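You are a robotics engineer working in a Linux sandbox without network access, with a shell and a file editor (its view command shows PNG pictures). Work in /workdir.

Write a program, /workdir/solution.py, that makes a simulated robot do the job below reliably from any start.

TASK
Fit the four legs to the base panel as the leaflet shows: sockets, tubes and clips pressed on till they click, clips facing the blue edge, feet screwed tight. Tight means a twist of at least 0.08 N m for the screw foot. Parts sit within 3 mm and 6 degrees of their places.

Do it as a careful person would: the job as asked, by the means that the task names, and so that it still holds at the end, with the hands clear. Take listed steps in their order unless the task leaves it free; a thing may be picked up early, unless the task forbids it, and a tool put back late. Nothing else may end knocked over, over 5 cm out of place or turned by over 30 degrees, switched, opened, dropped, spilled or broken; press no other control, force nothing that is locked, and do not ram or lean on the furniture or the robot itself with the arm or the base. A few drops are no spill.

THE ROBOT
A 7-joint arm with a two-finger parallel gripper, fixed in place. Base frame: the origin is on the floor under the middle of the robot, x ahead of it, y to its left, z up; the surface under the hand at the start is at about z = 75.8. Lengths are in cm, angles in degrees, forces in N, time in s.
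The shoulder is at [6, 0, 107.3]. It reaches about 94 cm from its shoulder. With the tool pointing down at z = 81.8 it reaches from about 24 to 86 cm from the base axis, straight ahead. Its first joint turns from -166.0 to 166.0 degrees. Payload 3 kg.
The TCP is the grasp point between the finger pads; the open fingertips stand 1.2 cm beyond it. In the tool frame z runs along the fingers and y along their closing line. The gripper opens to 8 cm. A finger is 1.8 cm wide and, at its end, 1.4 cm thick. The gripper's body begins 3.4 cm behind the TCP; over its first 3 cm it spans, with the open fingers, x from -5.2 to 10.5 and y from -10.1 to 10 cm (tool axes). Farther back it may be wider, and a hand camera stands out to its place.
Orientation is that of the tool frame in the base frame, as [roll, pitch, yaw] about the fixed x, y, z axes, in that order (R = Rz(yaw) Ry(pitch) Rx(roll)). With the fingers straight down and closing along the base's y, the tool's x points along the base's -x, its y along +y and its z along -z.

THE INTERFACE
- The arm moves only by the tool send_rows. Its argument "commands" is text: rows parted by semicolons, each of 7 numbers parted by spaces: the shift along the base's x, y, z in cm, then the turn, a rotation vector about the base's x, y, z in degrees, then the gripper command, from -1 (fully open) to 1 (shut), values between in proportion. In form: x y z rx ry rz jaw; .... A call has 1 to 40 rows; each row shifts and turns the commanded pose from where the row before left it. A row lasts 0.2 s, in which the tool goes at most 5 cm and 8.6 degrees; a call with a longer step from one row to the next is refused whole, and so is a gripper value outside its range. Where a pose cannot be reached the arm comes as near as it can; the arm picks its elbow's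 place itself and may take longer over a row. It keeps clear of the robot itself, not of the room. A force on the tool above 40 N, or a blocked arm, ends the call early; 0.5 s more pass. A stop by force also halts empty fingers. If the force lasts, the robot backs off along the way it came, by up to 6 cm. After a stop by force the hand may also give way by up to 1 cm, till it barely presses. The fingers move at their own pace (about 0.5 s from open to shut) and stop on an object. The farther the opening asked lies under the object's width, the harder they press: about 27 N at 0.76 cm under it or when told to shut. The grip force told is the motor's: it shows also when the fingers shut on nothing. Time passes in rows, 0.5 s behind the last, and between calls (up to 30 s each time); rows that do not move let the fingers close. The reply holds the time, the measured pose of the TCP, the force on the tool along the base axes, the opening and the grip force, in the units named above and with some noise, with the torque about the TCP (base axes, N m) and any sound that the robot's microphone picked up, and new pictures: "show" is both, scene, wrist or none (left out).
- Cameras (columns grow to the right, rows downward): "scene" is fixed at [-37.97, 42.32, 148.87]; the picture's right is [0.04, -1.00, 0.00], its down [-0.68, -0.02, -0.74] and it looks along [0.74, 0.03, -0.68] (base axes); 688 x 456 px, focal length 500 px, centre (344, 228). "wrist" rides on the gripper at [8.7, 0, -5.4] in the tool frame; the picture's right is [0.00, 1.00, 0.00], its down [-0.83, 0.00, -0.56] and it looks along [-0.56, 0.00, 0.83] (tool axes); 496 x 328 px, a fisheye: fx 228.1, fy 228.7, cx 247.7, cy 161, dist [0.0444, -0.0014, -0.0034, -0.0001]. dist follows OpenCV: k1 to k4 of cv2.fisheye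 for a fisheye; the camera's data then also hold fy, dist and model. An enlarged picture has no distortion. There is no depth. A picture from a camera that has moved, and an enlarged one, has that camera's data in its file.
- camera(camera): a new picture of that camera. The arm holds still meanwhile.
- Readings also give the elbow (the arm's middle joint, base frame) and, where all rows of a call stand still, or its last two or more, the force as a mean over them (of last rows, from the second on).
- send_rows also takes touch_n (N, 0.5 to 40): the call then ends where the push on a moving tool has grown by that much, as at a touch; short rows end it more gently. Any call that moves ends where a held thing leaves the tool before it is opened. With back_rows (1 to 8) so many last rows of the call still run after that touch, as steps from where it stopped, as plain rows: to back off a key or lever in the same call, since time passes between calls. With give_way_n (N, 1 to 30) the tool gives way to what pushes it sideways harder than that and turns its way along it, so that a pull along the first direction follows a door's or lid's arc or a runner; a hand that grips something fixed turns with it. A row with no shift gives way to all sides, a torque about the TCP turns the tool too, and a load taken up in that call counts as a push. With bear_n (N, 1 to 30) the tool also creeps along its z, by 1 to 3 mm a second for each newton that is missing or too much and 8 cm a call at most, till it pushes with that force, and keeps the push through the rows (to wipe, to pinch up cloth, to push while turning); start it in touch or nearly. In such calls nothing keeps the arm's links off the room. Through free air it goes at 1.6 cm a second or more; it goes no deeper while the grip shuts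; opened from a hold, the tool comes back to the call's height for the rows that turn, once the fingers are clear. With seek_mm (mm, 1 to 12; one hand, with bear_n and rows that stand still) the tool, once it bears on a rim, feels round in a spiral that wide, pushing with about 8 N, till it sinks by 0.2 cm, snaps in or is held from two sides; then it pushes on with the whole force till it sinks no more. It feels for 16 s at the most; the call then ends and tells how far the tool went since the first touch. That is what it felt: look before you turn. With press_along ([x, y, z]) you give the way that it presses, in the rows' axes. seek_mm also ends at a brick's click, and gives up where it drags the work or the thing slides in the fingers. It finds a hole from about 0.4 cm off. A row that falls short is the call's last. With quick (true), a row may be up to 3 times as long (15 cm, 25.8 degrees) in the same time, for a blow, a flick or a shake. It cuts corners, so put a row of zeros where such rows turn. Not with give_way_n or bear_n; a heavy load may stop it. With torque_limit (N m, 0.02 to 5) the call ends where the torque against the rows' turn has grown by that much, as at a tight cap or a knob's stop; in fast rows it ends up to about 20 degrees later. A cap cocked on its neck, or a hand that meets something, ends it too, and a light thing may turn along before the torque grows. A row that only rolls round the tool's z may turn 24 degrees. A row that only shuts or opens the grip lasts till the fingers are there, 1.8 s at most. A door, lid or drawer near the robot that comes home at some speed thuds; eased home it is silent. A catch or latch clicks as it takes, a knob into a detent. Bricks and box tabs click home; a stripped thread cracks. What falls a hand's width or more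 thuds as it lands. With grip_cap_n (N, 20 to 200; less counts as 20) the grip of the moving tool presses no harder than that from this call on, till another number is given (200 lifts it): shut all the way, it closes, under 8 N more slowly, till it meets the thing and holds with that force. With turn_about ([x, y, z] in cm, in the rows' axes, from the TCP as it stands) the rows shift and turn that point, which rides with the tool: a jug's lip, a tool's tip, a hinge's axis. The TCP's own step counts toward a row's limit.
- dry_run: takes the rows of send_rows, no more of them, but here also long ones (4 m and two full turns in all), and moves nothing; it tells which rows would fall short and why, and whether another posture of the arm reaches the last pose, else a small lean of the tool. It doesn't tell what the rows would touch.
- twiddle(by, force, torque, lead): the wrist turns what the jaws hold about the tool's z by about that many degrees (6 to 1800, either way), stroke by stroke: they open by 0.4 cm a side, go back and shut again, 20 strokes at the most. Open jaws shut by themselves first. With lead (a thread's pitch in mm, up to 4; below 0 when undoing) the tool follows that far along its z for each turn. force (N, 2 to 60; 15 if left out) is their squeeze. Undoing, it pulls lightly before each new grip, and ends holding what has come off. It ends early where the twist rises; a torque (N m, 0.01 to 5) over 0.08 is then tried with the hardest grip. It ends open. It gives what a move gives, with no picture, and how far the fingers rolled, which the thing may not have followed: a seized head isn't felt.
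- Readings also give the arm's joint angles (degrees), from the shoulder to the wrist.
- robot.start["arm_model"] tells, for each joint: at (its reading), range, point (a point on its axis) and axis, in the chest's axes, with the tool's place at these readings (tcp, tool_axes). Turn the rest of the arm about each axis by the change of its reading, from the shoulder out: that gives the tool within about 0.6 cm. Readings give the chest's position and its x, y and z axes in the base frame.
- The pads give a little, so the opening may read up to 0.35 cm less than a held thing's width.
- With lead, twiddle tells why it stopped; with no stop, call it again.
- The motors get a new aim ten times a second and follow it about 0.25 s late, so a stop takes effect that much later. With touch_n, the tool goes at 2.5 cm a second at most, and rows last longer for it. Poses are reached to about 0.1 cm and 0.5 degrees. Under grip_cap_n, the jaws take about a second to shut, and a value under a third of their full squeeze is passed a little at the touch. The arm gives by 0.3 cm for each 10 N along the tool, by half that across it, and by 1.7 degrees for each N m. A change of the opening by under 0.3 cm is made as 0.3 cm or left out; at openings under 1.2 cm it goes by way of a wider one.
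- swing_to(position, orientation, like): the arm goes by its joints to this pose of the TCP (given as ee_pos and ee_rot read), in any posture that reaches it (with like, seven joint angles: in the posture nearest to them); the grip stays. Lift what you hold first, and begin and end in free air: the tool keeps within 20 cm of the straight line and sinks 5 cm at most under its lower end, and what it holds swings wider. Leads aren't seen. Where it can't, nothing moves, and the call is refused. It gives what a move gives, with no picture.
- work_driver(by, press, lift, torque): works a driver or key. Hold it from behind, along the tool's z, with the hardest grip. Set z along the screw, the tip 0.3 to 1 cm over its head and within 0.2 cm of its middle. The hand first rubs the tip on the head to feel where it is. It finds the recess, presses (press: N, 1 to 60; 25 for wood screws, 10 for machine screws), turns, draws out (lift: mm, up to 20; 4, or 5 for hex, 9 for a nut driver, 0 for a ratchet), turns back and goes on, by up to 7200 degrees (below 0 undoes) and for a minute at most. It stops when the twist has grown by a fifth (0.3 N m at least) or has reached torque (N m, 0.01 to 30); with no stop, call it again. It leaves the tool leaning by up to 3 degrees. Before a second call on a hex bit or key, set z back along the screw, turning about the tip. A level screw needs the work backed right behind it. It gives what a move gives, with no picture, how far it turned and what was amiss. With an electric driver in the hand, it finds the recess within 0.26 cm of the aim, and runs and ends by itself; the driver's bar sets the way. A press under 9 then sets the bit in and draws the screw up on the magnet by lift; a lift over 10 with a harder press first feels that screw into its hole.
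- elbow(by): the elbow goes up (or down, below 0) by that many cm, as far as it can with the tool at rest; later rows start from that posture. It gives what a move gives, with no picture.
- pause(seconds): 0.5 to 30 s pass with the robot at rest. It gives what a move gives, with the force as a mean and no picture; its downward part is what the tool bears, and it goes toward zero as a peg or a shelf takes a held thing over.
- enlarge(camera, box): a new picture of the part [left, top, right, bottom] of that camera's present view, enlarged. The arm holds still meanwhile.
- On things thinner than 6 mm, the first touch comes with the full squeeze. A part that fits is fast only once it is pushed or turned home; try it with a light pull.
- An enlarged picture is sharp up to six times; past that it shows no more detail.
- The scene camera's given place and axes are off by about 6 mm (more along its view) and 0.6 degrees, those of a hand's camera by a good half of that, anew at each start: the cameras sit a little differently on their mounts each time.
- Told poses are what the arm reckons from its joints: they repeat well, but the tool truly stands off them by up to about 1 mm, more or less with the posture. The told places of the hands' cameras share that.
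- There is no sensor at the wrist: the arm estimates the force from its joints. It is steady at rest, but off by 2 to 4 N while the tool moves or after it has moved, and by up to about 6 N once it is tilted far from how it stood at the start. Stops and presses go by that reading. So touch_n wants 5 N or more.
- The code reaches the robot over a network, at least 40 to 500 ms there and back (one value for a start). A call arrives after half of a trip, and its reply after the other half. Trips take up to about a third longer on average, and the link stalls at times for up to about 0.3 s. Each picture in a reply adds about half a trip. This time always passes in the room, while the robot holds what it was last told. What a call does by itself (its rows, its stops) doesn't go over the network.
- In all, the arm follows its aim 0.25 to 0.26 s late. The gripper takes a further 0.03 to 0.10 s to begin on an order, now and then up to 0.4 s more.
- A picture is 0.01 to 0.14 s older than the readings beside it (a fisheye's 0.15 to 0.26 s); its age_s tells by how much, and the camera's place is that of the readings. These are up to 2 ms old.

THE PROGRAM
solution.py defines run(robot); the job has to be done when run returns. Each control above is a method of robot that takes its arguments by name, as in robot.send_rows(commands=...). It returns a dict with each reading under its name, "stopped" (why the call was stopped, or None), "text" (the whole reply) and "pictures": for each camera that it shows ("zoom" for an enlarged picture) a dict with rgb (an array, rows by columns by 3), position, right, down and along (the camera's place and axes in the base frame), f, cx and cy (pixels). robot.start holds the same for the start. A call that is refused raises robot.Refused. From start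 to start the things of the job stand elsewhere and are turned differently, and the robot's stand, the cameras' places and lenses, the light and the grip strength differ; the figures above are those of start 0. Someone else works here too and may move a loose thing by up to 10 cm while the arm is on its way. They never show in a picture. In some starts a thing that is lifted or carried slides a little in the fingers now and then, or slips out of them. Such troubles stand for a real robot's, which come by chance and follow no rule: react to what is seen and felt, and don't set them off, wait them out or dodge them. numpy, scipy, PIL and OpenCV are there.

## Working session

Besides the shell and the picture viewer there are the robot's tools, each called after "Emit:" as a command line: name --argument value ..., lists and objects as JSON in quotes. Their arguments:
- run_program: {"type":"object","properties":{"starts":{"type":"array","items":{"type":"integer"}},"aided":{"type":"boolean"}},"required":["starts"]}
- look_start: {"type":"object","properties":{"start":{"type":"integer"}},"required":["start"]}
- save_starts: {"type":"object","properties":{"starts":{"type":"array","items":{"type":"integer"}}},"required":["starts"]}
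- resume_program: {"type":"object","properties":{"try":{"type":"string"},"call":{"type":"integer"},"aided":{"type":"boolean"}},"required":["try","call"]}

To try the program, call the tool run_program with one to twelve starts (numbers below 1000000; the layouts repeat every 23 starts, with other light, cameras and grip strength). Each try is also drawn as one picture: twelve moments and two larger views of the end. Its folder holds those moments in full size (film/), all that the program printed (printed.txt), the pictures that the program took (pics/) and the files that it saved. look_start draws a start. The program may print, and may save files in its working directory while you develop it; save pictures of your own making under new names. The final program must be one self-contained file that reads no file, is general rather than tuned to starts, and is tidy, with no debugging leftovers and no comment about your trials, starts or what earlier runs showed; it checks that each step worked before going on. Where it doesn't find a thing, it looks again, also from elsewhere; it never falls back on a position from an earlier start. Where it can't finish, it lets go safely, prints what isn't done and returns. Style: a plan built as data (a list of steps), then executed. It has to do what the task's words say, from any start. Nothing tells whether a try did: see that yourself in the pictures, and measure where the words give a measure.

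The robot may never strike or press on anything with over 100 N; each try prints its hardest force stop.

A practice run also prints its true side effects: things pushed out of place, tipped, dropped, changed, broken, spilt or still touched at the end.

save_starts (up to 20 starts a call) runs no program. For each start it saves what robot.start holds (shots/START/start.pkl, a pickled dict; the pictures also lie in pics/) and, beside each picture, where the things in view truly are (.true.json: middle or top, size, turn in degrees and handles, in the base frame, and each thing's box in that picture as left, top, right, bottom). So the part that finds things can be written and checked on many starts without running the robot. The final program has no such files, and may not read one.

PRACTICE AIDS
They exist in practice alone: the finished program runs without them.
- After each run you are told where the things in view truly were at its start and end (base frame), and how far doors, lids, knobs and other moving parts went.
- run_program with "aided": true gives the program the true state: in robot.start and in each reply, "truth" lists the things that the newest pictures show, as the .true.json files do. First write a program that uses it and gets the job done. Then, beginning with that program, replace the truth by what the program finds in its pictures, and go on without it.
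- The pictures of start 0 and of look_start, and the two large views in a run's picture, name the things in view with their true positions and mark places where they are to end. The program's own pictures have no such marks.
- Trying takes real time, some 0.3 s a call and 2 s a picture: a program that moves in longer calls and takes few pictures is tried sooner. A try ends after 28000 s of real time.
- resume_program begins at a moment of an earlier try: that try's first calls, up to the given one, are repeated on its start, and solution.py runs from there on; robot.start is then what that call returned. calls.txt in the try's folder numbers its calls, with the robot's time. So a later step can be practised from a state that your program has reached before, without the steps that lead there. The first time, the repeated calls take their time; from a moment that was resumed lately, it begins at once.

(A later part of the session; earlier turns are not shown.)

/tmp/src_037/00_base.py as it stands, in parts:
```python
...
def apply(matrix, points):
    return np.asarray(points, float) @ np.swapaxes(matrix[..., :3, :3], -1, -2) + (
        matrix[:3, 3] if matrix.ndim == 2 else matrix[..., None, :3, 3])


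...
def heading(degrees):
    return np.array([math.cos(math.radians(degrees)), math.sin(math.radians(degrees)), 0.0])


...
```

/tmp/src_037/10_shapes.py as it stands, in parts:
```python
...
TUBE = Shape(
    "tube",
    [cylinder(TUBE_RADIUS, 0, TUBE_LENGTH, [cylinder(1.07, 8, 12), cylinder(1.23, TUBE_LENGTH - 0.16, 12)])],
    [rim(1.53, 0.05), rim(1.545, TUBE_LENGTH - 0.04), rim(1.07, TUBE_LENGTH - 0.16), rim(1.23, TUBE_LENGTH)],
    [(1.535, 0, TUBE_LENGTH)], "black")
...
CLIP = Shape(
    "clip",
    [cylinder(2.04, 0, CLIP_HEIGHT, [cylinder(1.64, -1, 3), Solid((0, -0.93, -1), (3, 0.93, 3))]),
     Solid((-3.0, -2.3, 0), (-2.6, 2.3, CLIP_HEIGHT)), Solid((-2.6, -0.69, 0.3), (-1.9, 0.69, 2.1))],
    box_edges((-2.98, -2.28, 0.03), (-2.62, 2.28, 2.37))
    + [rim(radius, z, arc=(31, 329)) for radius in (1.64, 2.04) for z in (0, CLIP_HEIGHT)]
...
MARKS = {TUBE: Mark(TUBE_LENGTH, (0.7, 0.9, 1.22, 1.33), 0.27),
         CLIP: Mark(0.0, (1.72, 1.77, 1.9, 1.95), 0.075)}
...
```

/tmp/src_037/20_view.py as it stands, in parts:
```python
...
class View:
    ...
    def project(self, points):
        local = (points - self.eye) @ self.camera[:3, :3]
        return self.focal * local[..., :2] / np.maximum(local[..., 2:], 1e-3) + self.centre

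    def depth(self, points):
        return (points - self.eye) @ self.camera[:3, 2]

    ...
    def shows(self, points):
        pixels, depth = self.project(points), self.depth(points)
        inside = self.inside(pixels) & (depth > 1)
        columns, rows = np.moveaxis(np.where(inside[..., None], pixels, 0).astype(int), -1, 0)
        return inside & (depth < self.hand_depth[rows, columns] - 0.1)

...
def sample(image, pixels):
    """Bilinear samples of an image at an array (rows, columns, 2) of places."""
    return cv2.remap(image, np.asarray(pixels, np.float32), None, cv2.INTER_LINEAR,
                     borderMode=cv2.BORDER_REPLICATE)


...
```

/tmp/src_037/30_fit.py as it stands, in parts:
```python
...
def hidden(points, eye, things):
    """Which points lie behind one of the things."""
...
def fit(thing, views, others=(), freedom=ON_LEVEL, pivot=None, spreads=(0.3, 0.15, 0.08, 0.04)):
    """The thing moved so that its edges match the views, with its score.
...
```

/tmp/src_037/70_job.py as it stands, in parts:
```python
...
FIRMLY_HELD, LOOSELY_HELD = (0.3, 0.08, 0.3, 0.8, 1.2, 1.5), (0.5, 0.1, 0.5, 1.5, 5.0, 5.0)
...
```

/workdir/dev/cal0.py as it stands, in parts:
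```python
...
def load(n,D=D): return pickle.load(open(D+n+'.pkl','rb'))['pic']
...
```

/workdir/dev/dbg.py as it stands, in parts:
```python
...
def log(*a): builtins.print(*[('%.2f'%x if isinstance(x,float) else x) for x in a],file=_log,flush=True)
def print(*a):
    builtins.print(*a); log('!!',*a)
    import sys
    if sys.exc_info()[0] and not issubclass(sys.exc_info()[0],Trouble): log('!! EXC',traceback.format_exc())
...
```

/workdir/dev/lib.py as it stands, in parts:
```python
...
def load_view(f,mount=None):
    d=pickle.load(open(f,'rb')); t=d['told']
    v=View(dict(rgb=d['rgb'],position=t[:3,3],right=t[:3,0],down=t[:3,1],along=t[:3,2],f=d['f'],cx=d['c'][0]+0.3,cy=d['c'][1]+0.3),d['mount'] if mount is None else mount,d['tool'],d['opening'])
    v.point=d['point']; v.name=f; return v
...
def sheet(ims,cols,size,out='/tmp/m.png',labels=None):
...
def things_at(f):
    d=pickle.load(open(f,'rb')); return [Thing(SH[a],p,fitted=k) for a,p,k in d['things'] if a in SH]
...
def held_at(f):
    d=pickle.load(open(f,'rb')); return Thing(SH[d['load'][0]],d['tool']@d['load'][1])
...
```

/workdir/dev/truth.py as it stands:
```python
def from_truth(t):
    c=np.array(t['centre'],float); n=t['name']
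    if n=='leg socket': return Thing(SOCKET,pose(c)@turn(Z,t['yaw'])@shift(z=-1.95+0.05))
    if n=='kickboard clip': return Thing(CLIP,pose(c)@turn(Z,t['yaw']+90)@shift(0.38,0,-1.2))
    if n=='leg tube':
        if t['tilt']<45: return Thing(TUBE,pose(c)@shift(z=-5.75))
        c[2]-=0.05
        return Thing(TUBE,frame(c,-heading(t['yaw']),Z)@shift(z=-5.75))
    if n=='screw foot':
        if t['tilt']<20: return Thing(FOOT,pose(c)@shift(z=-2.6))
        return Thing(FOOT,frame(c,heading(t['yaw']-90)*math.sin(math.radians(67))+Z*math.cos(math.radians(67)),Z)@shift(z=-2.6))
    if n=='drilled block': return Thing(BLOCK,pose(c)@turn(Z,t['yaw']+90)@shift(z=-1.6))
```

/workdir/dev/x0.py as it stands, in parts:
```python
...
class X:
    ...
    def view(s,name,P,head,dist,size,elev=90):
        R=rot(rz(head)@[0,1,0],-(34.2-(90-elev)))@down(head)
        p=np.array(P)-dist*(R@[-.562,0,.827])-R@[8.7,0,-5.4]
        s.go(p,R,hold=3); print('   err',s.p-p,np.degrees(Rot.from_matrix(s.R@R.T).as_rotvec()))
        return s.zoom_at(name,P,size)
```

Emit:
run_program --starts '[68,71,74,75,76,77,78]'

```text
start 68: the program ran to its end; ended at 1648 s after 663 calls; force stops 0; side effects: none; picture: runs/037_start68/film.png
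truly, at the start (base frame, cm): leg socket middle [16.6, 51.5, 75.9], turned -17.0 degrees; leg socket middle [57.0, 15.9, 75.9], turned 100.0 degrees; leg socket middle [32.3, 66.7, 75.9], turned -73.0 degrees; leg socket middle [68.2, 20.5, 75.9], turned 9.0 degrees; leg tube middle [27.1, 56.0, 75.6], turned 3.0 degrees; leg tube middle [73.3, 31.9, 75.6], turned 20.0 degrees; leg tube middle [8.5, 64.8, 75.6], turned 36.0 degrees; leg tube middle [68.7, 49.0, 75.6], turned 117.0 degrees; kickboard clip middle [49.7, 69.3, 75.2], turned -37.0 degrees; kickboard clip middle [68.9, 4.4, 75.2], turned -134.0 degrees; screw foot middle [19.6, 84.5, 76.6], turned 24.0 degrees; screw foot middle [75.2, -0.5, 76.6], turned -1.0 degrees; screw foot middle [11.0, 76.0, 76.6], turned 149.0 degrees; screw foot middle [87.8, 26.6, 77.2], turned 135.0 degrees; drilled block middle [20.5, 67.9, 75.6], turned -45.0 degrees
truly, at the end (base frame, cm): leg socket middle [33.1, 47.2, 76.7], turned 45.0 degrees; leg socket middle [65.9, 37.6, 76.7], turned -45.0 degrees; leg socket middle [54.3, 26.0, 76.7], turned -45.0 degrees; leg socket middle [44.7, 58.8, 76.7], turned -135.0 degrees; leg tube middle [44.7, 58.8, 82.1], turned 145.0 degrees; leg tube middle [65.9, 37.6, 82.1], turned -65.0 degrees; leg tube middle [33.0, 47.2, 82.1], turned 128.0 degrees; leg tube middle [54.3, 26.0, 82.1], turned -37.0 degrees; kickboard clip middle [53.9, 25.6, 79.9], turned -45.0 degrees; kickboard clip middle [32.7, 46.8, 79.9], turned -45.0 degrees; screw foot middle [33.0, 47.3, 87.7], turned -166.0 degrees; screw foot middle [44.7, 58.9, 87.7], turned 87.0 degrees; screw foot middle [65.9, 37.5, 87.7], turned -62.0 degrees; screw foot middle [54.3, 26.0, 87.7], turned -35.0 degrees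; leaflet middle [72.9, 67.8, 87.3], turned -46.0 degrees
press on the front right socket: the part slipped out of the fingers
press on the front right clip: the part slipped out of the fingers
All four legs are fitted.

start 71: the program ran to its end; ended at 1393 s after 591 calls; force stops 0; side effects: none; picture: runs/037_start71/film.png
truly, at the start (base frame, cm): leg socket middle [13.7, 45.6, 75.9], turned -46.0 degrees; leg socket middle [49.4, 7.4, 75.9], turned -40.0 degrees; leg socket middle [50.4, 57.0, 75.9], turned -62.0 degrees; leg socket middle [58.9, 18.2, 75.9], turned -110.0 degrees; leg tube middle [-4.1, 55.5, 75.6], turned -167.0 degrees; leg tube middle [64.0, -8.9, 75.5], turned -106.0 degrees; leg tube middle [13.8, 78.1, 75.6], turned -100.0 degrees; leg tube middle [70.1, -6.0, 75.6], turned 169.0 degrees; kickboard clip middle [30.7, 66.1, 75.2], turned -167.0 degrees; kickboard clip middle [82.0, 30.0, 75.2], turned 55.0 degrees; screw foot middle [21.8, 33.5, 76.6], turned 15.0 degrees; screw foot middle [77.9, -1.6, 76.6], turned 22.0 degrees; screw foot middle [2.6, 68.7, 76.6], turned -32.0 degrees; screw foot middle [82.9, 9.6, 76.6], turned -41.0 degrees; drilled block middle [13.4, 60.8, 75.6], turned -45.0 degrees; leaflet middle [67.5, 65.7, 87.3], turned -51.0 degrees
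truly, at the end (base frame, cm): leg socket middle [58.8, 30.5, 76.7], turned -45.0 degrees; leg socket middle [26.0, 40.2, 76.7], turned -135.0 degrees; leg socket middle [37.6, 51.8, 76.7], turned -135.0 degrees; leg socket middle [47.2, 19.0, 76.7], turned 135.0 degrees; leg tube middle [47.2, 19.0, 82.1], turned -45.0 degrees; leg tube middle [58.8, 30.6, 82.1], turned -31.0 degrees; leg tube middle [37.6, 51.8, 82.1], turned 161.0 degrees; leg tube middle [26.0, 40.2, 82.1], turned 105.0 degrees; kickboard clip middle [46.8, 18.5, 79.9], turned -45.0 degrees; kickboard clip middle [25.6, 39.7, 79.9], turned -46.0 degrees; screw foot middle [47.2, 19.0, 87.7], turned -141.0 degrees; screw foot middle [37.6, 51.8, 87.7], turned -89.0 degrees; screw foot middle [26.0, 40.2, 87.7], turned -162.0 degrees; screw foot middle [58.8, 30.6, 87.7], turned 49.0 degrees
press on the rear left tube: the part slipped out of the fingers
All four legs are fitted.

start 74: the program ran to its end; ended at 1432 s after 638 calls; force stops 0; side effects: none; picture: runs/037_start74/film.png
truly, at the start (base frame, cm): leg socket middle [38.0, 67.9, 75.9], turned 118.0 degrees; leg socket middle [84.2, 30.3, 75.9], turned -139.0 degrees; leg socket middle [24.9, 60.0, 75.9], turned 14.0 degrees; leg socket middle [64.2, 51.4, 75.9], turned -130.0 degrees; leg tube middle [23.4, 83.2, 75.6], turned -158.0 degrees; leg tube middle [85.1, 10.8, 75.6], turned -148.0 degrees; leg tube middle [7.3, 68.6, 75.6], turned 51.0 degrees; leg tube middle [65.1, 21.2, 75.6], turned 132.0 degrees; kickboard clip middle [37.6, 81.1, 75.2], turned -171.0 degrees; kickboard clip middle [68.8, 39.4, 75.2], turned -145.0 degrees; screw foot middle [0.6, 65.7, 76.6], turned -20.0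 degrees; screw foot middle [50.3, 13.1, 76.6], turned -156.0 degrees; screw foot middle [21.9, 37.1, 76.6], turned -16.0 degrees; screw foot middle [74.4, -3.5, 76.6], turned -150.0 degrees; drilled block middle [17.0, 64.3, 75.6], turned -45.0 degrees
truly, at the end (base frame, cm): leg socket middle [62.4, 34.1, 76.7], turned -135.0 degrees; leg socket middle [50.8, 22.5, 76.7], turned -45.0 degrees; leg socket middle [41.2, 55.3, 76.7], turned 135.0 degrees; leg socket middle [29.6, 43.7, 76.7], turned -45.0 degrees; leg tube middle [50.8, 22.5, 82.1], turned -3.0 degrees; leg tube middle [62.4, 34.1, 82.1], turned -55.0 degrees; leg tube middle [29.6, 43.7, 82.1], turned 105.0 degrees; leg tube middle [41.2, 55.3, 82.1], turned -26.0 degrees; kickboard clip middle [29.1, 43.3, 79.9], turned -45.0 degrees; kickboard clip middle [50.3, 22.0, 79.9], turned -45.0 degrees; screw foot middle [62.3, 34.1, 87.7], turned 169.0 degrees; screw foot middle [29.6, 43.7, 87.7], turned -118.0 degrees; screw foot middle [50.8, 22.5, 87.7], turned -179.0 degrees; screw foot middle [41.2, 55.3, 87.7], turned 59.0 degrees
All four legs are fitted.

start 75: the program ran to its end; ended at 1233 s after 600 calls; force stops 0; side effects: none; picture: runs/037_start75/film.png
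truly, at the start (base frame, cm): leg socket middle [10.3, 40.2, 75.9], turned 82.0 degrees; leg socket middle [72.5, -9.1, 75.9], turned 62.0 degrees; leg socket middle [18.7, 50.7, 75.9], turned -128.0 degrees; leg socket middle [58.8, 16.1, 75.9], turned 141.0 degrees; leg tube middle [34.6, 57.9, 75.6], turned 147.0 degrees; leg tube middle [45.8, 4.1, 75.6], turned -14.0 degrees; leg tube middle [5.4, 63.9, 75.6], turned 31.0 degrees; leg tube middle [80.6, 2.0, 75.6], turned 113.0 degrees; kickboard clip middle [23.5, 77.3, 75.2], turned 95.0 degrees; kickboard clip middle [67.2, 21.4, 75.2], turned -95.0 degrees; screw foot middle [-2.9, 51.6, 76.6], turned 82.0 degrees; screw foot middle [83.5, 22.8, 76.6], turned -138.0 degrees; screw foot middle [15.2, 32.2, 76.6], turned -164.0 degrees; screw foot middle [58.9, -0.3, 77.2], turned -44.0 degrees; drilled block middle [11.1, 56.4, 75.6], turned -51.0 degrees
truly, at the end (base frame, cm): leg socket middle [43.7, 15.4, 76.7], turned 45.0 degrees; leg socket middle [34.1, 48.2, 76.7], turned 135.0 degrees; leg socket middle [22.5, 36.6, 76.7], turned 135.0 degrees; leg socket middle [55.3, 27.0, 76.7], turned -45.0 degrees; leg tube middle [34.0, 48.2, 82.1], turned 134.0 degrees; leg tube middle [55.3, 27.0, 82.1], turned -55.0 degrees; leg tube middle [22.5, 36.7, 82.1], turned 105.0 degrees; leg tube middle [43.7, 15.4, 82.1], turned -15.0 degrees; kickboard clip middle [22.0, 36.2, 79.9], turned -46.0 degrees; kickboard clip middle [43.3, 15.0, 79.9], turned -45.0 degrees; screw foot middle [34.0, 48.2, 87.7], turned 90.0 degrees; screw foot middle [22.5, 36.7, 87.7], turned 41.0 degrees; screw foot middle [43.7, 15.4, 87.7], turned 52.0 degrees; screw foot middle [55.3, 27.0, 87.7], turned 56.0 degrees
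All four legs are fitted.

start 76: the program ran to its end; ended at 1809 s after 900 calls; force stops 0; side effects: none; picture: runs/037_start76/film.png
truly, at the start (base frame, cm): leg socket middle [39.2, 44.3, 75.9], turned -5.0 degrees; leg socket middle [54.2, -4.8, 75.9], turned 54.0 degrees; leg socket middle [56.1, 49.4, 75.9], turned -89.0 degrees; leg socket middle [74.4, -11.6, 75.9], turned -19.0 degrees; leg tube middle [68.5, 37.2, 75.6], turned 51.0 degrees; leg tube middle [33.6, 8.2, 75.5], turned 177.0 degrees; leg tube middle [59.3, 42.7, 75.6], turned -172.0 degrees; leg tube middle [71.0, 14.7, 75.6], turned -47.0 degrees; kickboard clip middle [43.7, 69.2, 75.2], turned 28.0 degrees; kickboard clip middle [67.5, 1.8, 75.2], turned -146.0 degrees; screw foot middle [48.2, 47.5, 76.6], turned 104.0 degrees; screw foot middle [33.8, -7.2, 76.6], turned -140.0 degrees; screw foot middle [33.0, 32.9, 76.6], turned 79.0 degrees; screw foot middle [38.9, -21.2, 76.6], turned -117.0 degrees; drilled block middle [48.2, -18.4, 75.6], turned -105.0 degrees
truly, at the end (base frame, cm): leg socket middle [58.2, 5.0, 76.7], turned -90.0 degrees; leg socket middle [41.8, 35.0, 76.7], turned 0.0 degrees; leg socket middle [41.8, 5.0, 76.7], turned -90.0 degrees; leg socket middle [58.2, 35.0, 76.7], turned 0.0 degrees; leg tube middle [41.8, 35.0, 82.1], turned -38.0 degrees; leg tube middle [58.2, 5.0, 82.1], turned -95.0 degrees; leg tube middle [58.2, 35.0, 82.1], turned 157.0 degrees; leg tube middle [41.7, 5.0, 82.1], turned -87.0 degrees; kickboard clip middle [41.2, 5.0, 79.9], turned -91.0 degrees; kickboard clip middle [41.2, 35.0, 79.9], turned -90.0 degrees; screw foot middle [58.2, 34.9, 87.7], turned 59.0 degrees; screw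 foot middle [41.7, 5.0, 87.7], turned -89.0 degrees; screw foot middle [58.2, 5.0, 87.7], turned 58.0 degrees; screw foot middle [41.7, 35.1, 87.7], turned -18.0 degrees
press on the rear right tube: the tube seems to be upside down
press on the front left tube: the tube seems to be upside down
press on the front left tube: the tube seems to be upside down
press on the front left tube: the tube seems to be upside down
press on the front left tube: the tube does not go home
press on the front right tube: the part slipped out of the fingers
All four legs are fitted.

start 77: the program ran to its end; ended at 1427 s after 608 calls; force stops 0; side effects: none; picture: runs/037_start77/film.png
truly, at the start (base frame, cm): leg socket middle [18.4, 63.9, 75.9], turned 48.0 degrees; leg socket middle [50.2, 23.7, 75.9], turned -39.0 degrees; leg socket middle [29.5, 85.3, 75.9], turned -140.0 degrees; leg socket middle [64.9, 35.2, 75.9], turned 18.0 degrees; leg tube middle [-5.3, 71.8, 75.6], turned -123.0 degrees; leg tube middle [56.7, 54.0, 75.6], turned -81.0 degrees; leg tube middle [34.2, 71.8, 75.6], turned 172.0 degrees; leg tube middle [43.1, 18.4, 75.6], turned 137.0 degrees; kickboard clip middle [7.0, 82.3, 75.2], turned 59.0 degrees; kickboard clip middle [70.3, 41.5, 75.2], turned 154.0 degrees; screw foot middle [2.2, 63.8, 77.2], turned -45.0 degrees; screw foot middle [76.0, 9.8, 76.6], turned 63.0 degrees; screw foot middle [11.6, 57.4, 76.6], turned 80.0 degrees; screw foot middle [79.9, 44.8, 76.6], turned 90.0 degrees; drilled block middle [9.9, 71.4, 75.6], turned -45.0 degrees
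truly, at the end (base frame, cm): leg socket middle [34.1, 62.4, 76.7], turned -135.0 degrees; leg socket middle [22.5, 50.8, 76.7], turned 45.0 degrees; leg socket middle [43.7, 29.6, 76.7], turned 45.0 degrees; leg socket middle [55.3, 41.2, 76.7], turned -45.0 degrees; leg tube middle [22.5, 50.7, 82.1], turned 125.0 degrees; leg tube middle [55.3, 41.2, 82.1], turned -155.0 degrees; leg tube middle [34.1, 62.4, 82.1], turned -25.0 degrees; leg tube middle [43.7, 29.6, 82.1], turned -15.0 degrees; kickboard clip middle [22.0, 50.3, 79.9], turned -45.0 degrees; kickboard clip middle [43.3, 29.1, 79.9], turned -44.0 degrees; screw foot middle [22.6, 50.7, 87.7], turned -95.0 degrees; screw foot middle [34.1, 62.4, 87.7], turned 61.0 degrees; screw foot middle [55.3, 41.2, 87.7], turned 40.0 degrees; screw foot middle [43.7, 29.6, 87.7], turned -110.0 degrees
All four legs are fitted.

start 78: the program ran to its end; ended at 1293 s after 646 calls; force stops 0; side effects: none; picture: runs/037_start78/film.png
truly, at the start (base frame, cm): leg socket middle [36.4, 34.7, 75.9], turned 59.0 degrees; leg socket middle [48.4, -20.0, 75.9], turned -172.0 degrees; leg socket middle [52.1, 36.2, 75.9], turned 141.0 degrees; leg socket middle [42.7, -40.4, 75.9], turned -23.0 degrees; leg tube middle [70.4, 57.5, 75.6], turned 165.0 degrees; leg tube middle [35.4, -20.5, 75.6], turned 38.0 degrees; leg tube middle [37.8, 64.0, 75.6], turned 122.0 degrees; leg tube middle [66.7, -5.7, 75.6], turned -71.0 degrees; kickboard clip middle [72.7, 21.3, 75.2], turned -105.0 degrees; kickboard clip middle [79.6, -21.6, 75.2], turned 89.0 degrees; screw foot middle [43.4, 54.4, 75.9], turned 171.0 degrees; screw foot middle [31.4, -11.5, 76.6], turned -50.0 degrees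; screw foot middle [62.7, 57.6, 76.6], turned 6.0 degrees; screw foot middle [70.2, -33.8, 76.6], turned 87.0 degrees; drilled block middle [47.5, -28.5, 75.6], turned -90.0 degrees
truly, at the end (base frame, cm): leg socket middle [41.8, 25.0, 76.7], turned -180.0 degrees; leg socket middle [41.8, -5.0, 76.7], turned -90.0 degrees; leg socket middle [58.2, 25.0, 76.7], turned -180.0 degrees; leg socket middle [58.2, -5.0, 76.7], turned -180.0 degrees; leg tube middle [41.8, -5.0, 82.1], turned -48.0 degrees; leg tube middle [58.2, -5.0, 82.1], turned -50.0 degrees; leg tube middle [41.8, 25.0, 82.1], turned 50.0 degrees; leg tube middle [58.2, 25.0, 82.1], turned 90.0 degrees; kickboard clip middle [41.2, 25.0, 79.9], turned -89.0 degrees; kickboard clip middle [41.2, -5.0, 79.9], turned -90.0 degrees; screw foot middle [41.9, -5.0, 87.7], turned -87.0 degrees; screw foot middle [41.8, 25.0, 87.7], turned -5.0 degrees; screw foot middle [58.2, -5.0, 87.7], turned -59.0 degrees; screw foot middle [58.2, 25.0, 87.7], turned -158.0 degrees
press on the front right clip: the clip is not where it was
All four legs are fitted.
```

```bash
cd /workdir; grep -n -E '^(==|!!|take|stock|NUDGE|set_down|vote|STRAIGHT)|snap|pop|rose' runs/037_start76/log.txt | sed -n '14,100p' | cut -c1-130; grep -n -B1 -A8 'MARKS =' src/10_shapes.py; grep -n "class Mark" -A10 src/10_shapes.py
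```

```text
203:== tube 0 T 392.42
209:vote tube 176 0.00 -0.87 up -0.0 
215:vote tube 180 11.50 -0.60 up 0.0 
216:take tube [59.15 42.62 75.61] (10.2, 78, 0) cost 6.91 open 4.30 path 4
236:vote tube 196 11.50 1.00 up 1.0 
247:    206 send_ 351.30 [58.2, 35.07, 86.75] [178.7, -78.3, -78.5] F [-6.3, 3.6, 18.6] w 3.06 q    heard: snap
255:== tube 1 T 454.02
262:vote tube 217 11.50 -0.60 up 0.0 
268:vote tube 221 0.00 0.60 up -0.0 
274:vote tube 225 11.50 -0.13 up -0.0 
275:take tube [70.9  14.77 75.65] (8.2, 90, 0) cost 1.64 open 5.10 path 2
293:vote tube 239 11.50 -0.60 up 1.0 
294:!! press on the rear right tube: the tube seems to be upside down
297:set_down [53.94 19.95 77.46] 126
317:stock [0, 0, 0, 0, 0] l0.89 b0.79 b0.76 f0.83 f0.80 t0.80 f0.79 c0.76 c0.71 t0.66 f0.65 t0.90 T 533.57
318:== tube 1 T 533.57
324:vote tube 262 0.00 0.60 up -0.0 
330:vote tube 266 11.50 0.12 up -0.0 
336:vote tube 270 0.00 0.60 up -0.0 
337:take tube [33.51  8.28 75.62] (10.2, -78, 0) cost 8.74 open 4.30 path 4
360:vote tube 289 11.50 0.00 up 1.0 
369:    297 send_ 515.40 [58.25, 4.94, 87.54] [-177.5, 79.5, -77.7] F [-4.1, 1.2, 15.5] w 2.99 q    heard: snap
377:== tube 2 T 605.24
384:vote tube 308 0.00 0.60 up -0.0 
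390:vote tube 312 11.50 -0.60 up -0.0 
396:vote tube 316 0.00 0.60 up -0.0 
397:take tube [68.27 37.12 75.62] (9.2, 90, 0) cost 2.21 open 5.10 path 2
415:vote tube 330 11.50 -0.60 up 1.0 
416:!! press on the front left tube: the tube seems to be upside down
419:set_down [ 52.91 -36.05  75.55] 90
440:stock [0, 0, 0, 0, 0] l0.89 b0.79 b0.76 f0.83 f0.80 f0.79 c0.76 c0.71 f0.65 t0.90 t0.80 T 671.81
441:== tube 2 T 671.81
447:vote tube 354 0.00 0.13 up -0.0 
452:vote tube 357 11.50 -0.60 up -0.0 
457:vote tube 360 0.00 0.51 up -0.0 
458:take tube [45.83 20.33 77.35] (9.2, 90, 0) cost 2.95 open 5.10 path 2
476:vote tube 374 11.50 -0.60 up 1.0 
477:!! press on the front left tube: the tube seems to be upside down
480:set_down [53.94 19.95 77.46] 126
500:stock [0, 0, 0, 0, 0] l0.89 b0.79 b0.76 f0.83 f0.80 f0.79 c0.76 c0.71 f0.65 t0.80 t0.90 T 740.97
501:== tube 2 T 740.97
507:vote tube 397 0.00 0.60 up -0.0 
513:vote tube 401 11.50 -0.60 up -0.0 
519:vote tube 405 0.00 0.60 up -0.0 
520:take tube [ 53.17 -35.74  75.62] (7.0, 90, 0) cost 2.17 open 5.10 path 2
539:vote tube 420 11.50 -0.60 up 1.0 
540:!! press on the front left tube: the tube seems to be upside down
543:set_down [ 52.91 -36.05  75.55] 90
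565:stock [0, 0, 0, 0, 0] l0.89 b0.79 b0.76 f0.83 f0.80 f0.79 c0.76 c0.71 f0.65 t0.90 t0.80 T 812.57
566:== tube 2 T 812.57
572:vote tube 445 0.00 0.19 up -0.0 
578:vote tube 449 11.50 -0.60 up -0.0 
584:vote tube 453 0.00 0.60 up -0.0 
585:take tube [53.93 20.05 77.35] (7.0, 90, 0) cost 3.60 open 5.10 path 2
665:!! press on the front left tube: the tube does not go home
668:set_down [53.94 19.95 77.46] 126
688:stock [0, 0, 0, 0, 0] l0.89 b0.79 b0.76 f0.83 f0.80 f0.79 c0.76 c0.71 f0.65 t0.80 t0.90 T 968.21
689:== tube 2 T 968.21
695:vote tube 547 11.50 -0.60 up 0.0 
701:vote tube 551 0.00 0.60 up -0.0 
707:vote tube 555 11.50 -0.60 up 0.0 
708:take tube [ 52.91 -36.1   75.6 ] (10.2, -78, 0) cost 3.94 open 5.10 path 2
737:    580 send_ 977.80 [41.86, 34.93, 86.57] [177.1, 78.7, -52.9] F [-1.4, -3.0, 22.6] w 2.99 q    heard: snap
745:== tube 3 T 1027.95
746:take tube [53.82 19.98 77.4 ] (9.2, 90, 0) cost 2.47 open 5.10 path 2
759:!! press on the front right tube: the part slipped out of the fingers
768:stock [0, 0, 0, 0, 0] l0.89 b0.79 b0.76 f0.83 f0.80 f0.79 c0.76 c0.71 f0.65 t0.78 T 1052.82
769:== tube 3 T 1052.82
775:vote tube 608 0.00 0.60 up -0.0 
781:vote tube 612 11.50 -0.16 up -0.0 
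787:vote tube 616 0.00 0.60 up -0.0 
788:take tube [53.49 20.99 77.39] (9.2, 90, 0) cost 2.45 open 5.10 path 2
808:vote tube 632 11.50 1.00 up 1.0 
818:    641 send_ 1086.10 [41.76, 4.96, 85.52] [-45.5, -89.5, -14.8] F [2.0, 0.5, 15.3] w 3.02 q    heard: snap
826:== clip 2 T 1108.71
834:vote clip 653 2.40 0.60 up 1.0 
839:vote clip 656 2.40 0.60 up 1.0 
845:vote clip 660 2.40 0.60 up 1.0 
850:vote clip 663 2.40 0.60 up 1.0 
851:take clip [67.4   1.73 75.2 ] (90, 35, 1.4) cost 6.52 open 6.77 path 2
869:vote clip 677 2.40 0.60 up 1.0 
882:    689 send_ 1162.00 [41.14, 36.46, 80.45] [-178.9, -35.3, -91.1] F [-3.6, -2.4, 17.1] w 4.72 q    heard: snap
890:== clip 3 T 1167.74
891:take clip [43.59 69.16 75.25] (90, 0, 0.3) cost 1.40 open 6.77 path 2
903:set_down [45.94 19.95 77.11] 1
916:take clip [46.   20.02 77.11] (90, 50, 0.7) cost 4.02 open 6.77 path 2
933:vote clip 728 2.40 0.60 up 1.0 
195-# The tube's mouth and the clip's chamfer.
196:MARKS = {TUBE: Mark(TUBE_LENGTH, (0.7, 0.9, 1.22, 1.33), 0.27),
197-         CLIP: Mark(0.0, (1.72, 1.77, 1.9, 1.95), 0.075)}
198-
199-
200-def turned_over(shape):
201-    """The turn that swaps a part's ends."""
202-    return shift(z=2 * shape.middle[2]) @ turn(X, 180)
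203-
204-
188:class Mark:
189-    """What tells one end of a part from the other: a step in brightness between two pairs of rings."""
190-    z: float
191-    rings: tuple
192-    contrast: float
193-
194-
195-# The tube's mouth and the clip's chamfer.
196-MARKS = {TUBE: Mark(TUBE_LENGTH, (0.7, 0.9, 1.22, 1.33), 0.27),
197-         CLIP: Mark(0.0, (1.72, 1.77, 1.9, 1.95), 0.075)}
198-
```

```bash
cd /workdir; cat > /tmp/e76.py <<'E'
exec(open('/workdir/dev/lib.py').read())
import re
d='runs/037_start76'
ims=[];lab=[]
for l in open(d+'/log.txt'):
    if l.startswith('vote tube'):
        _,_,n,z,v=l.split()[:5]; f=d+'/v%04d.pkl'%int(n); view=load_view(f); dat=pickle.load(open(f,'rb'))
        if dat['load']: t=held_at(f); p=apply(t.pose,float(z)*Z)
        else: p=dat['point']
        c=view.project(p); h=int(2.6*view.focal/view.depth(p))
        im=cv2.getRectSubPix(view.rgb,(2*h,2*h),(float(c[0]),float(c[1])))
        ims.append((255*np.clip(im/255.*2.0,0,1)**0.7).astype(np.uint8)); lab.append('%s z%s %s%s'%(n,z[:2],v,' held' if dat['load'] else ''))
sheet(ims,7,180,labels=lab)
E
python /tmp/e76.py
```

```text
(no output)
```

View /tmp/m.png

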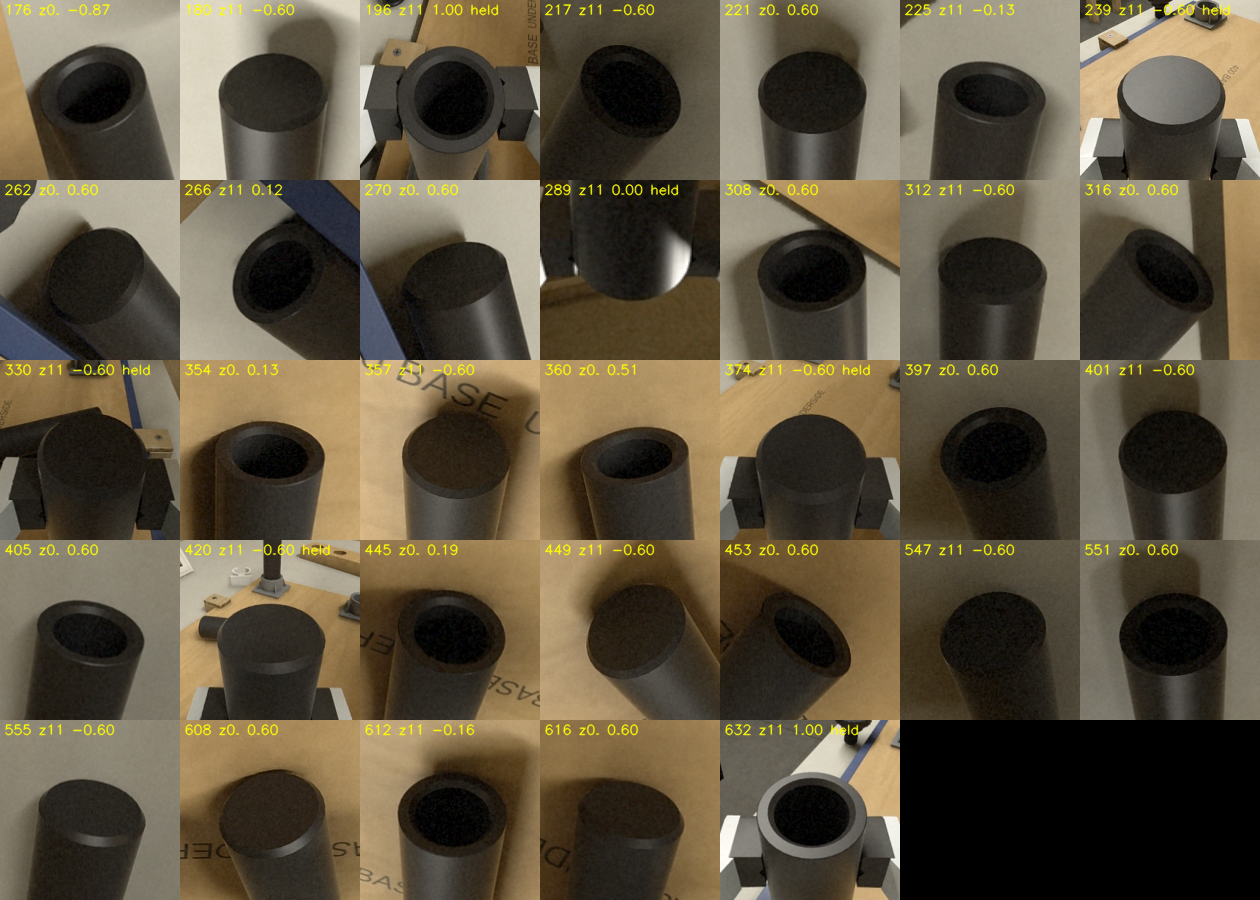

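```bash
cd /workdir; cat > /tmp/ends.py <<'E'
exec(open('/workdir/dev/lib.py').read())
out=[]
dirs=[d for d in sorted(glob.glob('runs/0[23]*_start*')) if int(d[5:8])>=26 and os.path.exists(d+'/log.txt')][int(sys.argv[1])::2]
R=np.arange(0.1,1.6,0.05); W=np.arange(0,360,4)
for d in dirs:
    for l in open(d+'/log.txt'):
        if not l.startswith('vote tube'): continue
        _,_,n,z,v=l.split()[:5]; f=d+'/v%04d.pkl'%int(n); z=float(z)
        if float(v)==0 or not os.path.exists(f): continue
        view=load_view(f); dat=pickle.load(open(f,'rb')); th=things_at(f)
        if dat['load']:
            t=fit(held_at(f),[view],(),FIRMLY_HELD,dat['tool'],(0.4,0.25,0.15,0.08,0.04)); others=[]
        else:
            t=min((x for x in th if x.shape is TUBE),key=lambda x:np.linalg.norm(apply(x.pose,z*Z)-dat['point'])); others=[x for x in th if x is not t]
            t=fit(t,[view],others,(0.5,0.5,0.05,0.4,0.4,8),spreads=(0.4,0.2,0.1,0.05))
        pts=apply(t.pose,[[r*heading(w)+z*Z for w in W] for r in R])
        seen=view.shows(pts)&~hidden(pts.reshape(-1,3),view.eye,others).reshape(len(R),-1)
        g=sample(cv2.GaussianBlur(view.rgb.astype(np.float32),(0,0),0.8),view.project(pts))
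        p=apply(t.pose,z*Z); c=view.project(p); h=int(2.4*view.focal/view.depth(p))
        im=cv2.resize(cv2.getRectSubPix(view.rgb,(2*h,2*h),(float(c[0]),float(c[1]))),(120,120),interpolation=cv2.INTER_AREA)
        out.append(dict(name=d[5:].replace('_start','/')+':'+n,z=z,v=float(v),held=bool(dat['load']),g=g,seen=seen,im=im,score=t.score))
pickle.dump(out,open('/tmp/ends%s.pkl'%sys.argv[1],'wb')); print(len(out))
E
(OMP_NUM_THREADS=1 python /tmp/ends.py 0 & OMP_NUM_THREADS=1 python /tmp/ends.py 1; wait)
cat > /tmp/ends2.py <<'E'
exec(open('/workdir/dev/lib.py').read())
D=sum((pickle.load(open(f'/tmp/ends{i}.pkl','rb')) for i in (0,1)),[])
R=np.arange(0.1,1.6,0.05); ix=lambda rs:[int(np.abs(R-r).argmin()) for r in rs]
def con(e,off,inner,outer,pc):
    L=np.log(e['g'].mean(-1)+off); s=e['seen'][ix(inner+outer)].all(0).reshape(-1,5).all(1)
    st=(L[ix(outer)].mean(0)-L[ix(inner)].mean(0)).reshape(-1,5).mean(1)[s]
    return np.percentile(st,pc) if len(st) else np.nan
if __name__=='__main__':
  for off,inner,outer,pc in ((12,[.7,.9],[1.2,1.35],70),(3,[.7,.9],[1.2,1.35],70),(1.5,[.7,.9],[1.2,1.35],70),(1.5,[.7,.9],[1.2,1.35],50),(1.5,[.6,.75,.9],[1.15,1.2,1.25],50),(1.5,[.6,.75,.9],[1.15,1.2,1.25],70)):
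    c=np.array([con(e,off,inner,outer,pc) for e in D]); print(off,inner,pc,np.histogram(c,np.append(np.arange(-0.1,0.81,0.05),9))[0])
E
python /tmp/ends2.py
```

```text
209
215
12 [0.7, 0.9] 70 [  0   1  65  23  17   4   3   5   1   3   7  12   8  18  37  25  27  19 149]
3 [0.7, 0.9] 70 [  0   1  45  29  19   6   2   2   2   3   2   3   1   5   1   2   2   0 299]
1.5 [0.7, 0.9] 70 [  0   1  42  29  19   8   2   3   0   0   1   1   5   1   4   2   0   2 304]
1.5 [0.7, 0.9] 50 [  0   9  77  13   3   1   1   1   2   0   5   2   1   3   1   5   4  10 285]
1.5 [0.6, 0.75, 0.9] 50 [  1  24  73   5   0   2   2   0   1   2   3   5   4   5   1   1   5   6 284]
1.5 [0.6, 0.75, 0.9] 70 [  0   3  79  17   3   1   1   0   0   4   0   2   3   5   4   1   2   2 297]
```

```bash
cd /workdir; cat > /tmp/ends3.py <<'E'
__name__='x'
exec(open('/tmp/ends2.py').read())
c=np.array([con(e,1.5,[.6,.75,.9],[1.15,1.2,1.25],70) for e in D]); c2=np.array([con(e,1.5,[.7,.9],[1.2,1.35],70) for e in D])
o=[i for i in np.argsort(c) if 0.07<c[i]<0.78]
def br(im):
    k=np.percentile(im[40:80,40:80],90)+3; return (255*np.clip(im/k*0.45,0,1)**0.7).astype(np.uint8)
sheet([br(D[i]['im']) for i in o],8,150,labels=['%.2f %.2f %s'%(c[i],c2[i],D[i]['name'][4:]) for i in o]); print(len(o))
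E
python /tmp/ends3.py
```

```text
33
```

View /tmp/m.png

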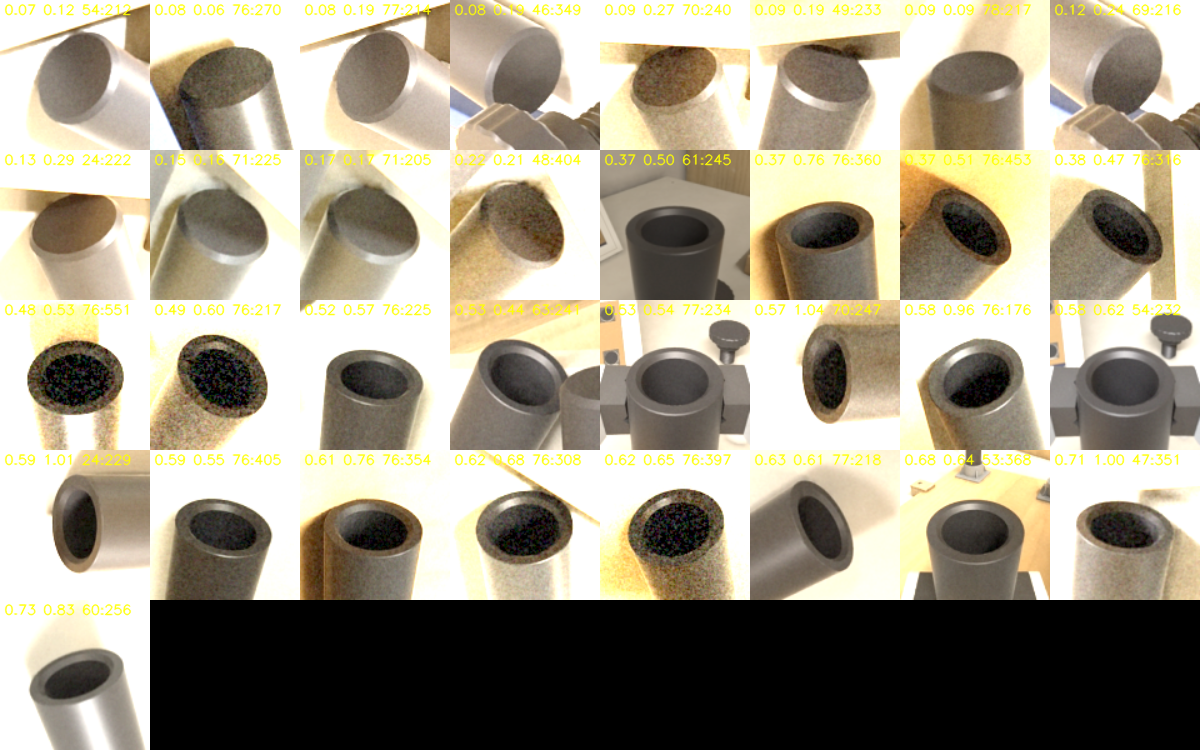

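```bash
cd /workdir; cat > /tmp/ends4.py <<'E'
__name__='x'
exec(open('/tmp/ends2.py').read())
lab=np.array([con(e,1.5,[.6,.75,.9],[1.15,1.2,1.25],70) for e in D])>0.3
res=[]
for off in (0.7,1.5):
  for inner in ([.7,.9],[.6,.8],[.5,.8],[.4,.7],[.8,.9],[.6,.9]):
    for outer in ([1.1,1.2],[1.15,1.25],[1.2,1.3],[1.15,1.3],[1.2,1.35],[1.1,1.25]):
      for pc in (50,60,70,80):
        c=np.array([con(e,off,inner,outer,pc) for e in D]); a,b=np.sort(c[~lab])[::-1],np.sort(c[lab])
        res.append((b[:4].mean()/a[:4].mean(),off,inner,outer,pc,a[:4].round(2),b[:5].round(2)))
for r in sorted(res,key=lambda r:-r[0])[:8]: print(r)
for r in sorted(res,key=lambda r:r[5][0]-r[6][0])[:8]: print(r)
E
python /tmp/ends4.py
cat > /tmp/endsc.py <<'E'
exec(open('/workdir/dev/lib.py').read())
out=[]
dirs=[d for d in sorted(glob.glob('runs/0[23]*_start*')) if int(d[5:8])>=31 and os.path.exists(d+'/log.txt')][int(sys.argv[1])::2]
for d in dirs:
    for l in open(d+'/log.txt'):
        if not l.startswith('vote clip'): continue
        _,_,n,z,v=l.split()[:5]; f=d+'/v%04d.pkl'%int(n); z=float(z)
        if float(v)==0 or not os.path.exists(f): continue
        view=load_view(f); dat=pickle.load(open(f,'rb')); th=things_at(f)
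        if dat['load']:
            t=fit(held_at(f),[view],(),FIRMLY_HELD,dat['tool'],(0.4,0.25,0.15,0.08,0.04)); others=[]
        else:
            t=min((x for x in th if x.shape is CLIP),key=lambda x:np.linalg.norm(apply(x.pose,z*Z)-dat['point'])); others=[x for x in th if x is not t]
            t=fit(t,[view],others,(0.5,0.5,0.05,0.4,0.4,8),spreads=(0.4,0.2,0.1,0.05))
        pts=apply(t.pose,[[r*heading(w)+z*Z for w in np.arange(40,320,4)] for r in MARKS[CLIP].rings])
        seen=(view.shows(pts)&~hidden(pts.reshape(-1,3),view.eye,others).reshape(4,-1)).all(0).reshape(-1,5).all(1)
        row=[]
        for off in (12,1.5):
            L=sample(np.log(cv2.GaussianBlur(view.rgb.astype(np.float32),(0,0),0.8)+off).mean(-1),view.project(pts))
            row.append(np.percentile(np.abs((L[2:].mean(0)-L[:2].mean(0)).reshape(-1,5).mean(1)[seen]),70))
        out.append(row+[float(v),bool(dat['load'])])
np.save('/tmp/endsc%s.npy'%sys.argv[1],np.array(out))
E
(OMP_NUM_THREADS=1 python /tmp/endsc.py 0 & OMP_NUM_THREADS=1 python /tmp/endsc.py 1; wait); python -c "
import numpy as np
a=np.vstack([np.load('/tmp/endsc%d.npy'%i) for i in (0,1)])
for k in (0,1): print(np.histogram(a[:,k],np.append(np.arange(0,0.201,0.01),9))[0])
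print(np.unique(a[:,2].round(1),return_counts=True))"
```

```text
(np.float32(3.480078), 0.7, [0.7, 0.9], [1.1, 1.2], 80, array([0.15, 0.14, 0.13, 0.12], dtype=float32), array([0.4 , 0.42, 0.54, 0.54, 0.58], dtype=float32))
(np.float32(3.3981798), 0.7, [0.6, 0.8], [1.1, 1.2], 50, array([0.16, 0.09, 0.07, 0.06], dtype=float32), array([0.22, 0.33, 0.35, 0.39, 0.39], dtype=float32))
(np.float32(3.3009129), 0.7, [0.7, 0.9], [1.2, 1.3], 50, array([0.13, 0.09, 0.09, 0.08], dtype=float32), array([0.26, 0.3 , 0.32, 0.36, 0.42], dtype=float32))
(np.float32(3.2513764), 0.7, [0.8, 0.9], [1.2, 1.3], 50, array([0.12, 0.08, 0.07, 0.06], dtype=float32), array([0.25, 0.26, 0.28, 0.29, 0.32], dtype=float32))
(np.float32(3.232687), 0.7, [0.6, 0.8], [1.1, 1.2], 60, array([0.18, 0.14, 0.09, 0.07], dtype=float32), array([0.29, 0.42, 0.42, 0.43, 0.55], dtype=float32))
(np.float32(3.2194846), 1.5, [0.6, 0.8], [1.1, 1.2], 50, array([0.15, 0.08, 0.07, 0.06], dtype=float32), array([0.19, 0.28, 0.33, 0.34, 0.37], dtype=float32))
(np.float32(3.2175105), 0.7, [0.6, 0.8], [1.1, 1.2], 80, array([0.2 , 0.2 , 0.18, 0.14], dtype=float32), array([0.51, 0.59, 0.59, 0.64, 0.65], dtype=float32))
(np.float32(3.206471), 1.5, [0.8, 0.9], [1.2, 1.3], 50, array([0.11, 0.07, 0.06, 0.06], dtype=float32), array([0.18, 0.23, 0.27, 0.27, 0.28], dtype=float32))
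(np.float32(3.2175105), 0.7, [0.6, 0.8], [1.1, 1.2], 80, array([0.2 , 0.2 , 0.18, 0.14], dtype=float32), array([0.51, 0.59, 0.59, 0.64, 0.65], dtype=float32))
(np.float32(2.7905586), 0.7, [0.7, 0.9], [1.15, 1.25], 80, array([0.2 , 0.19, 0.19, 0.19], dtype=float32), array([0.5 , 0.52, 0.55, 0.57, 0.58], dtype=float32))
(np.float32(2.695255), 0.7, [0.4, 0.7], [1.1, 1.2], 80, array([0.29, 0.28, 0.26, 0.19], dtype=float32), array([0.58, 0.65, 0.72, 0.77, 0.78], dtype=float32))
(np.float32(2.6573462), 1.5, [0.4, 0.7], [1.1, 1.2], 80, array([0.28, 0.26, 0.24, 0.18], dtype=float32), array([0.57, 0.64, 0.66, 0.67, 0.67], dtype=float32))
(np.float32(2.5400722), 0.7, [0.4, 0.7], [1.1, 1.2], 70, array([0.27, 0.25, 0.24, 0.15], dtype=float32), array([0.55, 0.57, 0.6 , 0.6 , 0.65], dtype=float32))
(np.float32(2.9256177), 1.5, [0.6, 0.8], [1.1, 1.2], 80, array([0.19, 0.19, 0.17, 0.13], dtype=float32), array([0.47, 0.5 , 0.5 , 0.52, 0.62], dtype=float32))
(np.float32(2.1342564), 0.7, [0.4, 0.7], [1.1, 1.25], 80, array([0.34, 0.32, 0.31, 0.25], dtype=float32), array([0.6 , 0.6 , 0.67, 0.74, 0.75], dtype=float32))
(np.float32(2.6874049), 0.7, [0.7, 0.9], [1.1, 1.25], 80, array([0.2 , 0.2 , 0.19, 0.19], dtype=float32), array([0.46, 0.53, 0.55, 0.55, 0.56], dtype=float32))
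[154  38   6   2   1   0   0   0   0   0   0   0   0   0   0   0   0   0
   0   0   0]
[142  49   5   3   2   0   0   0   0   0   0   0   0   0   0   0   0   0
   0   0   0]
(array([0.6]), array([201]))
```

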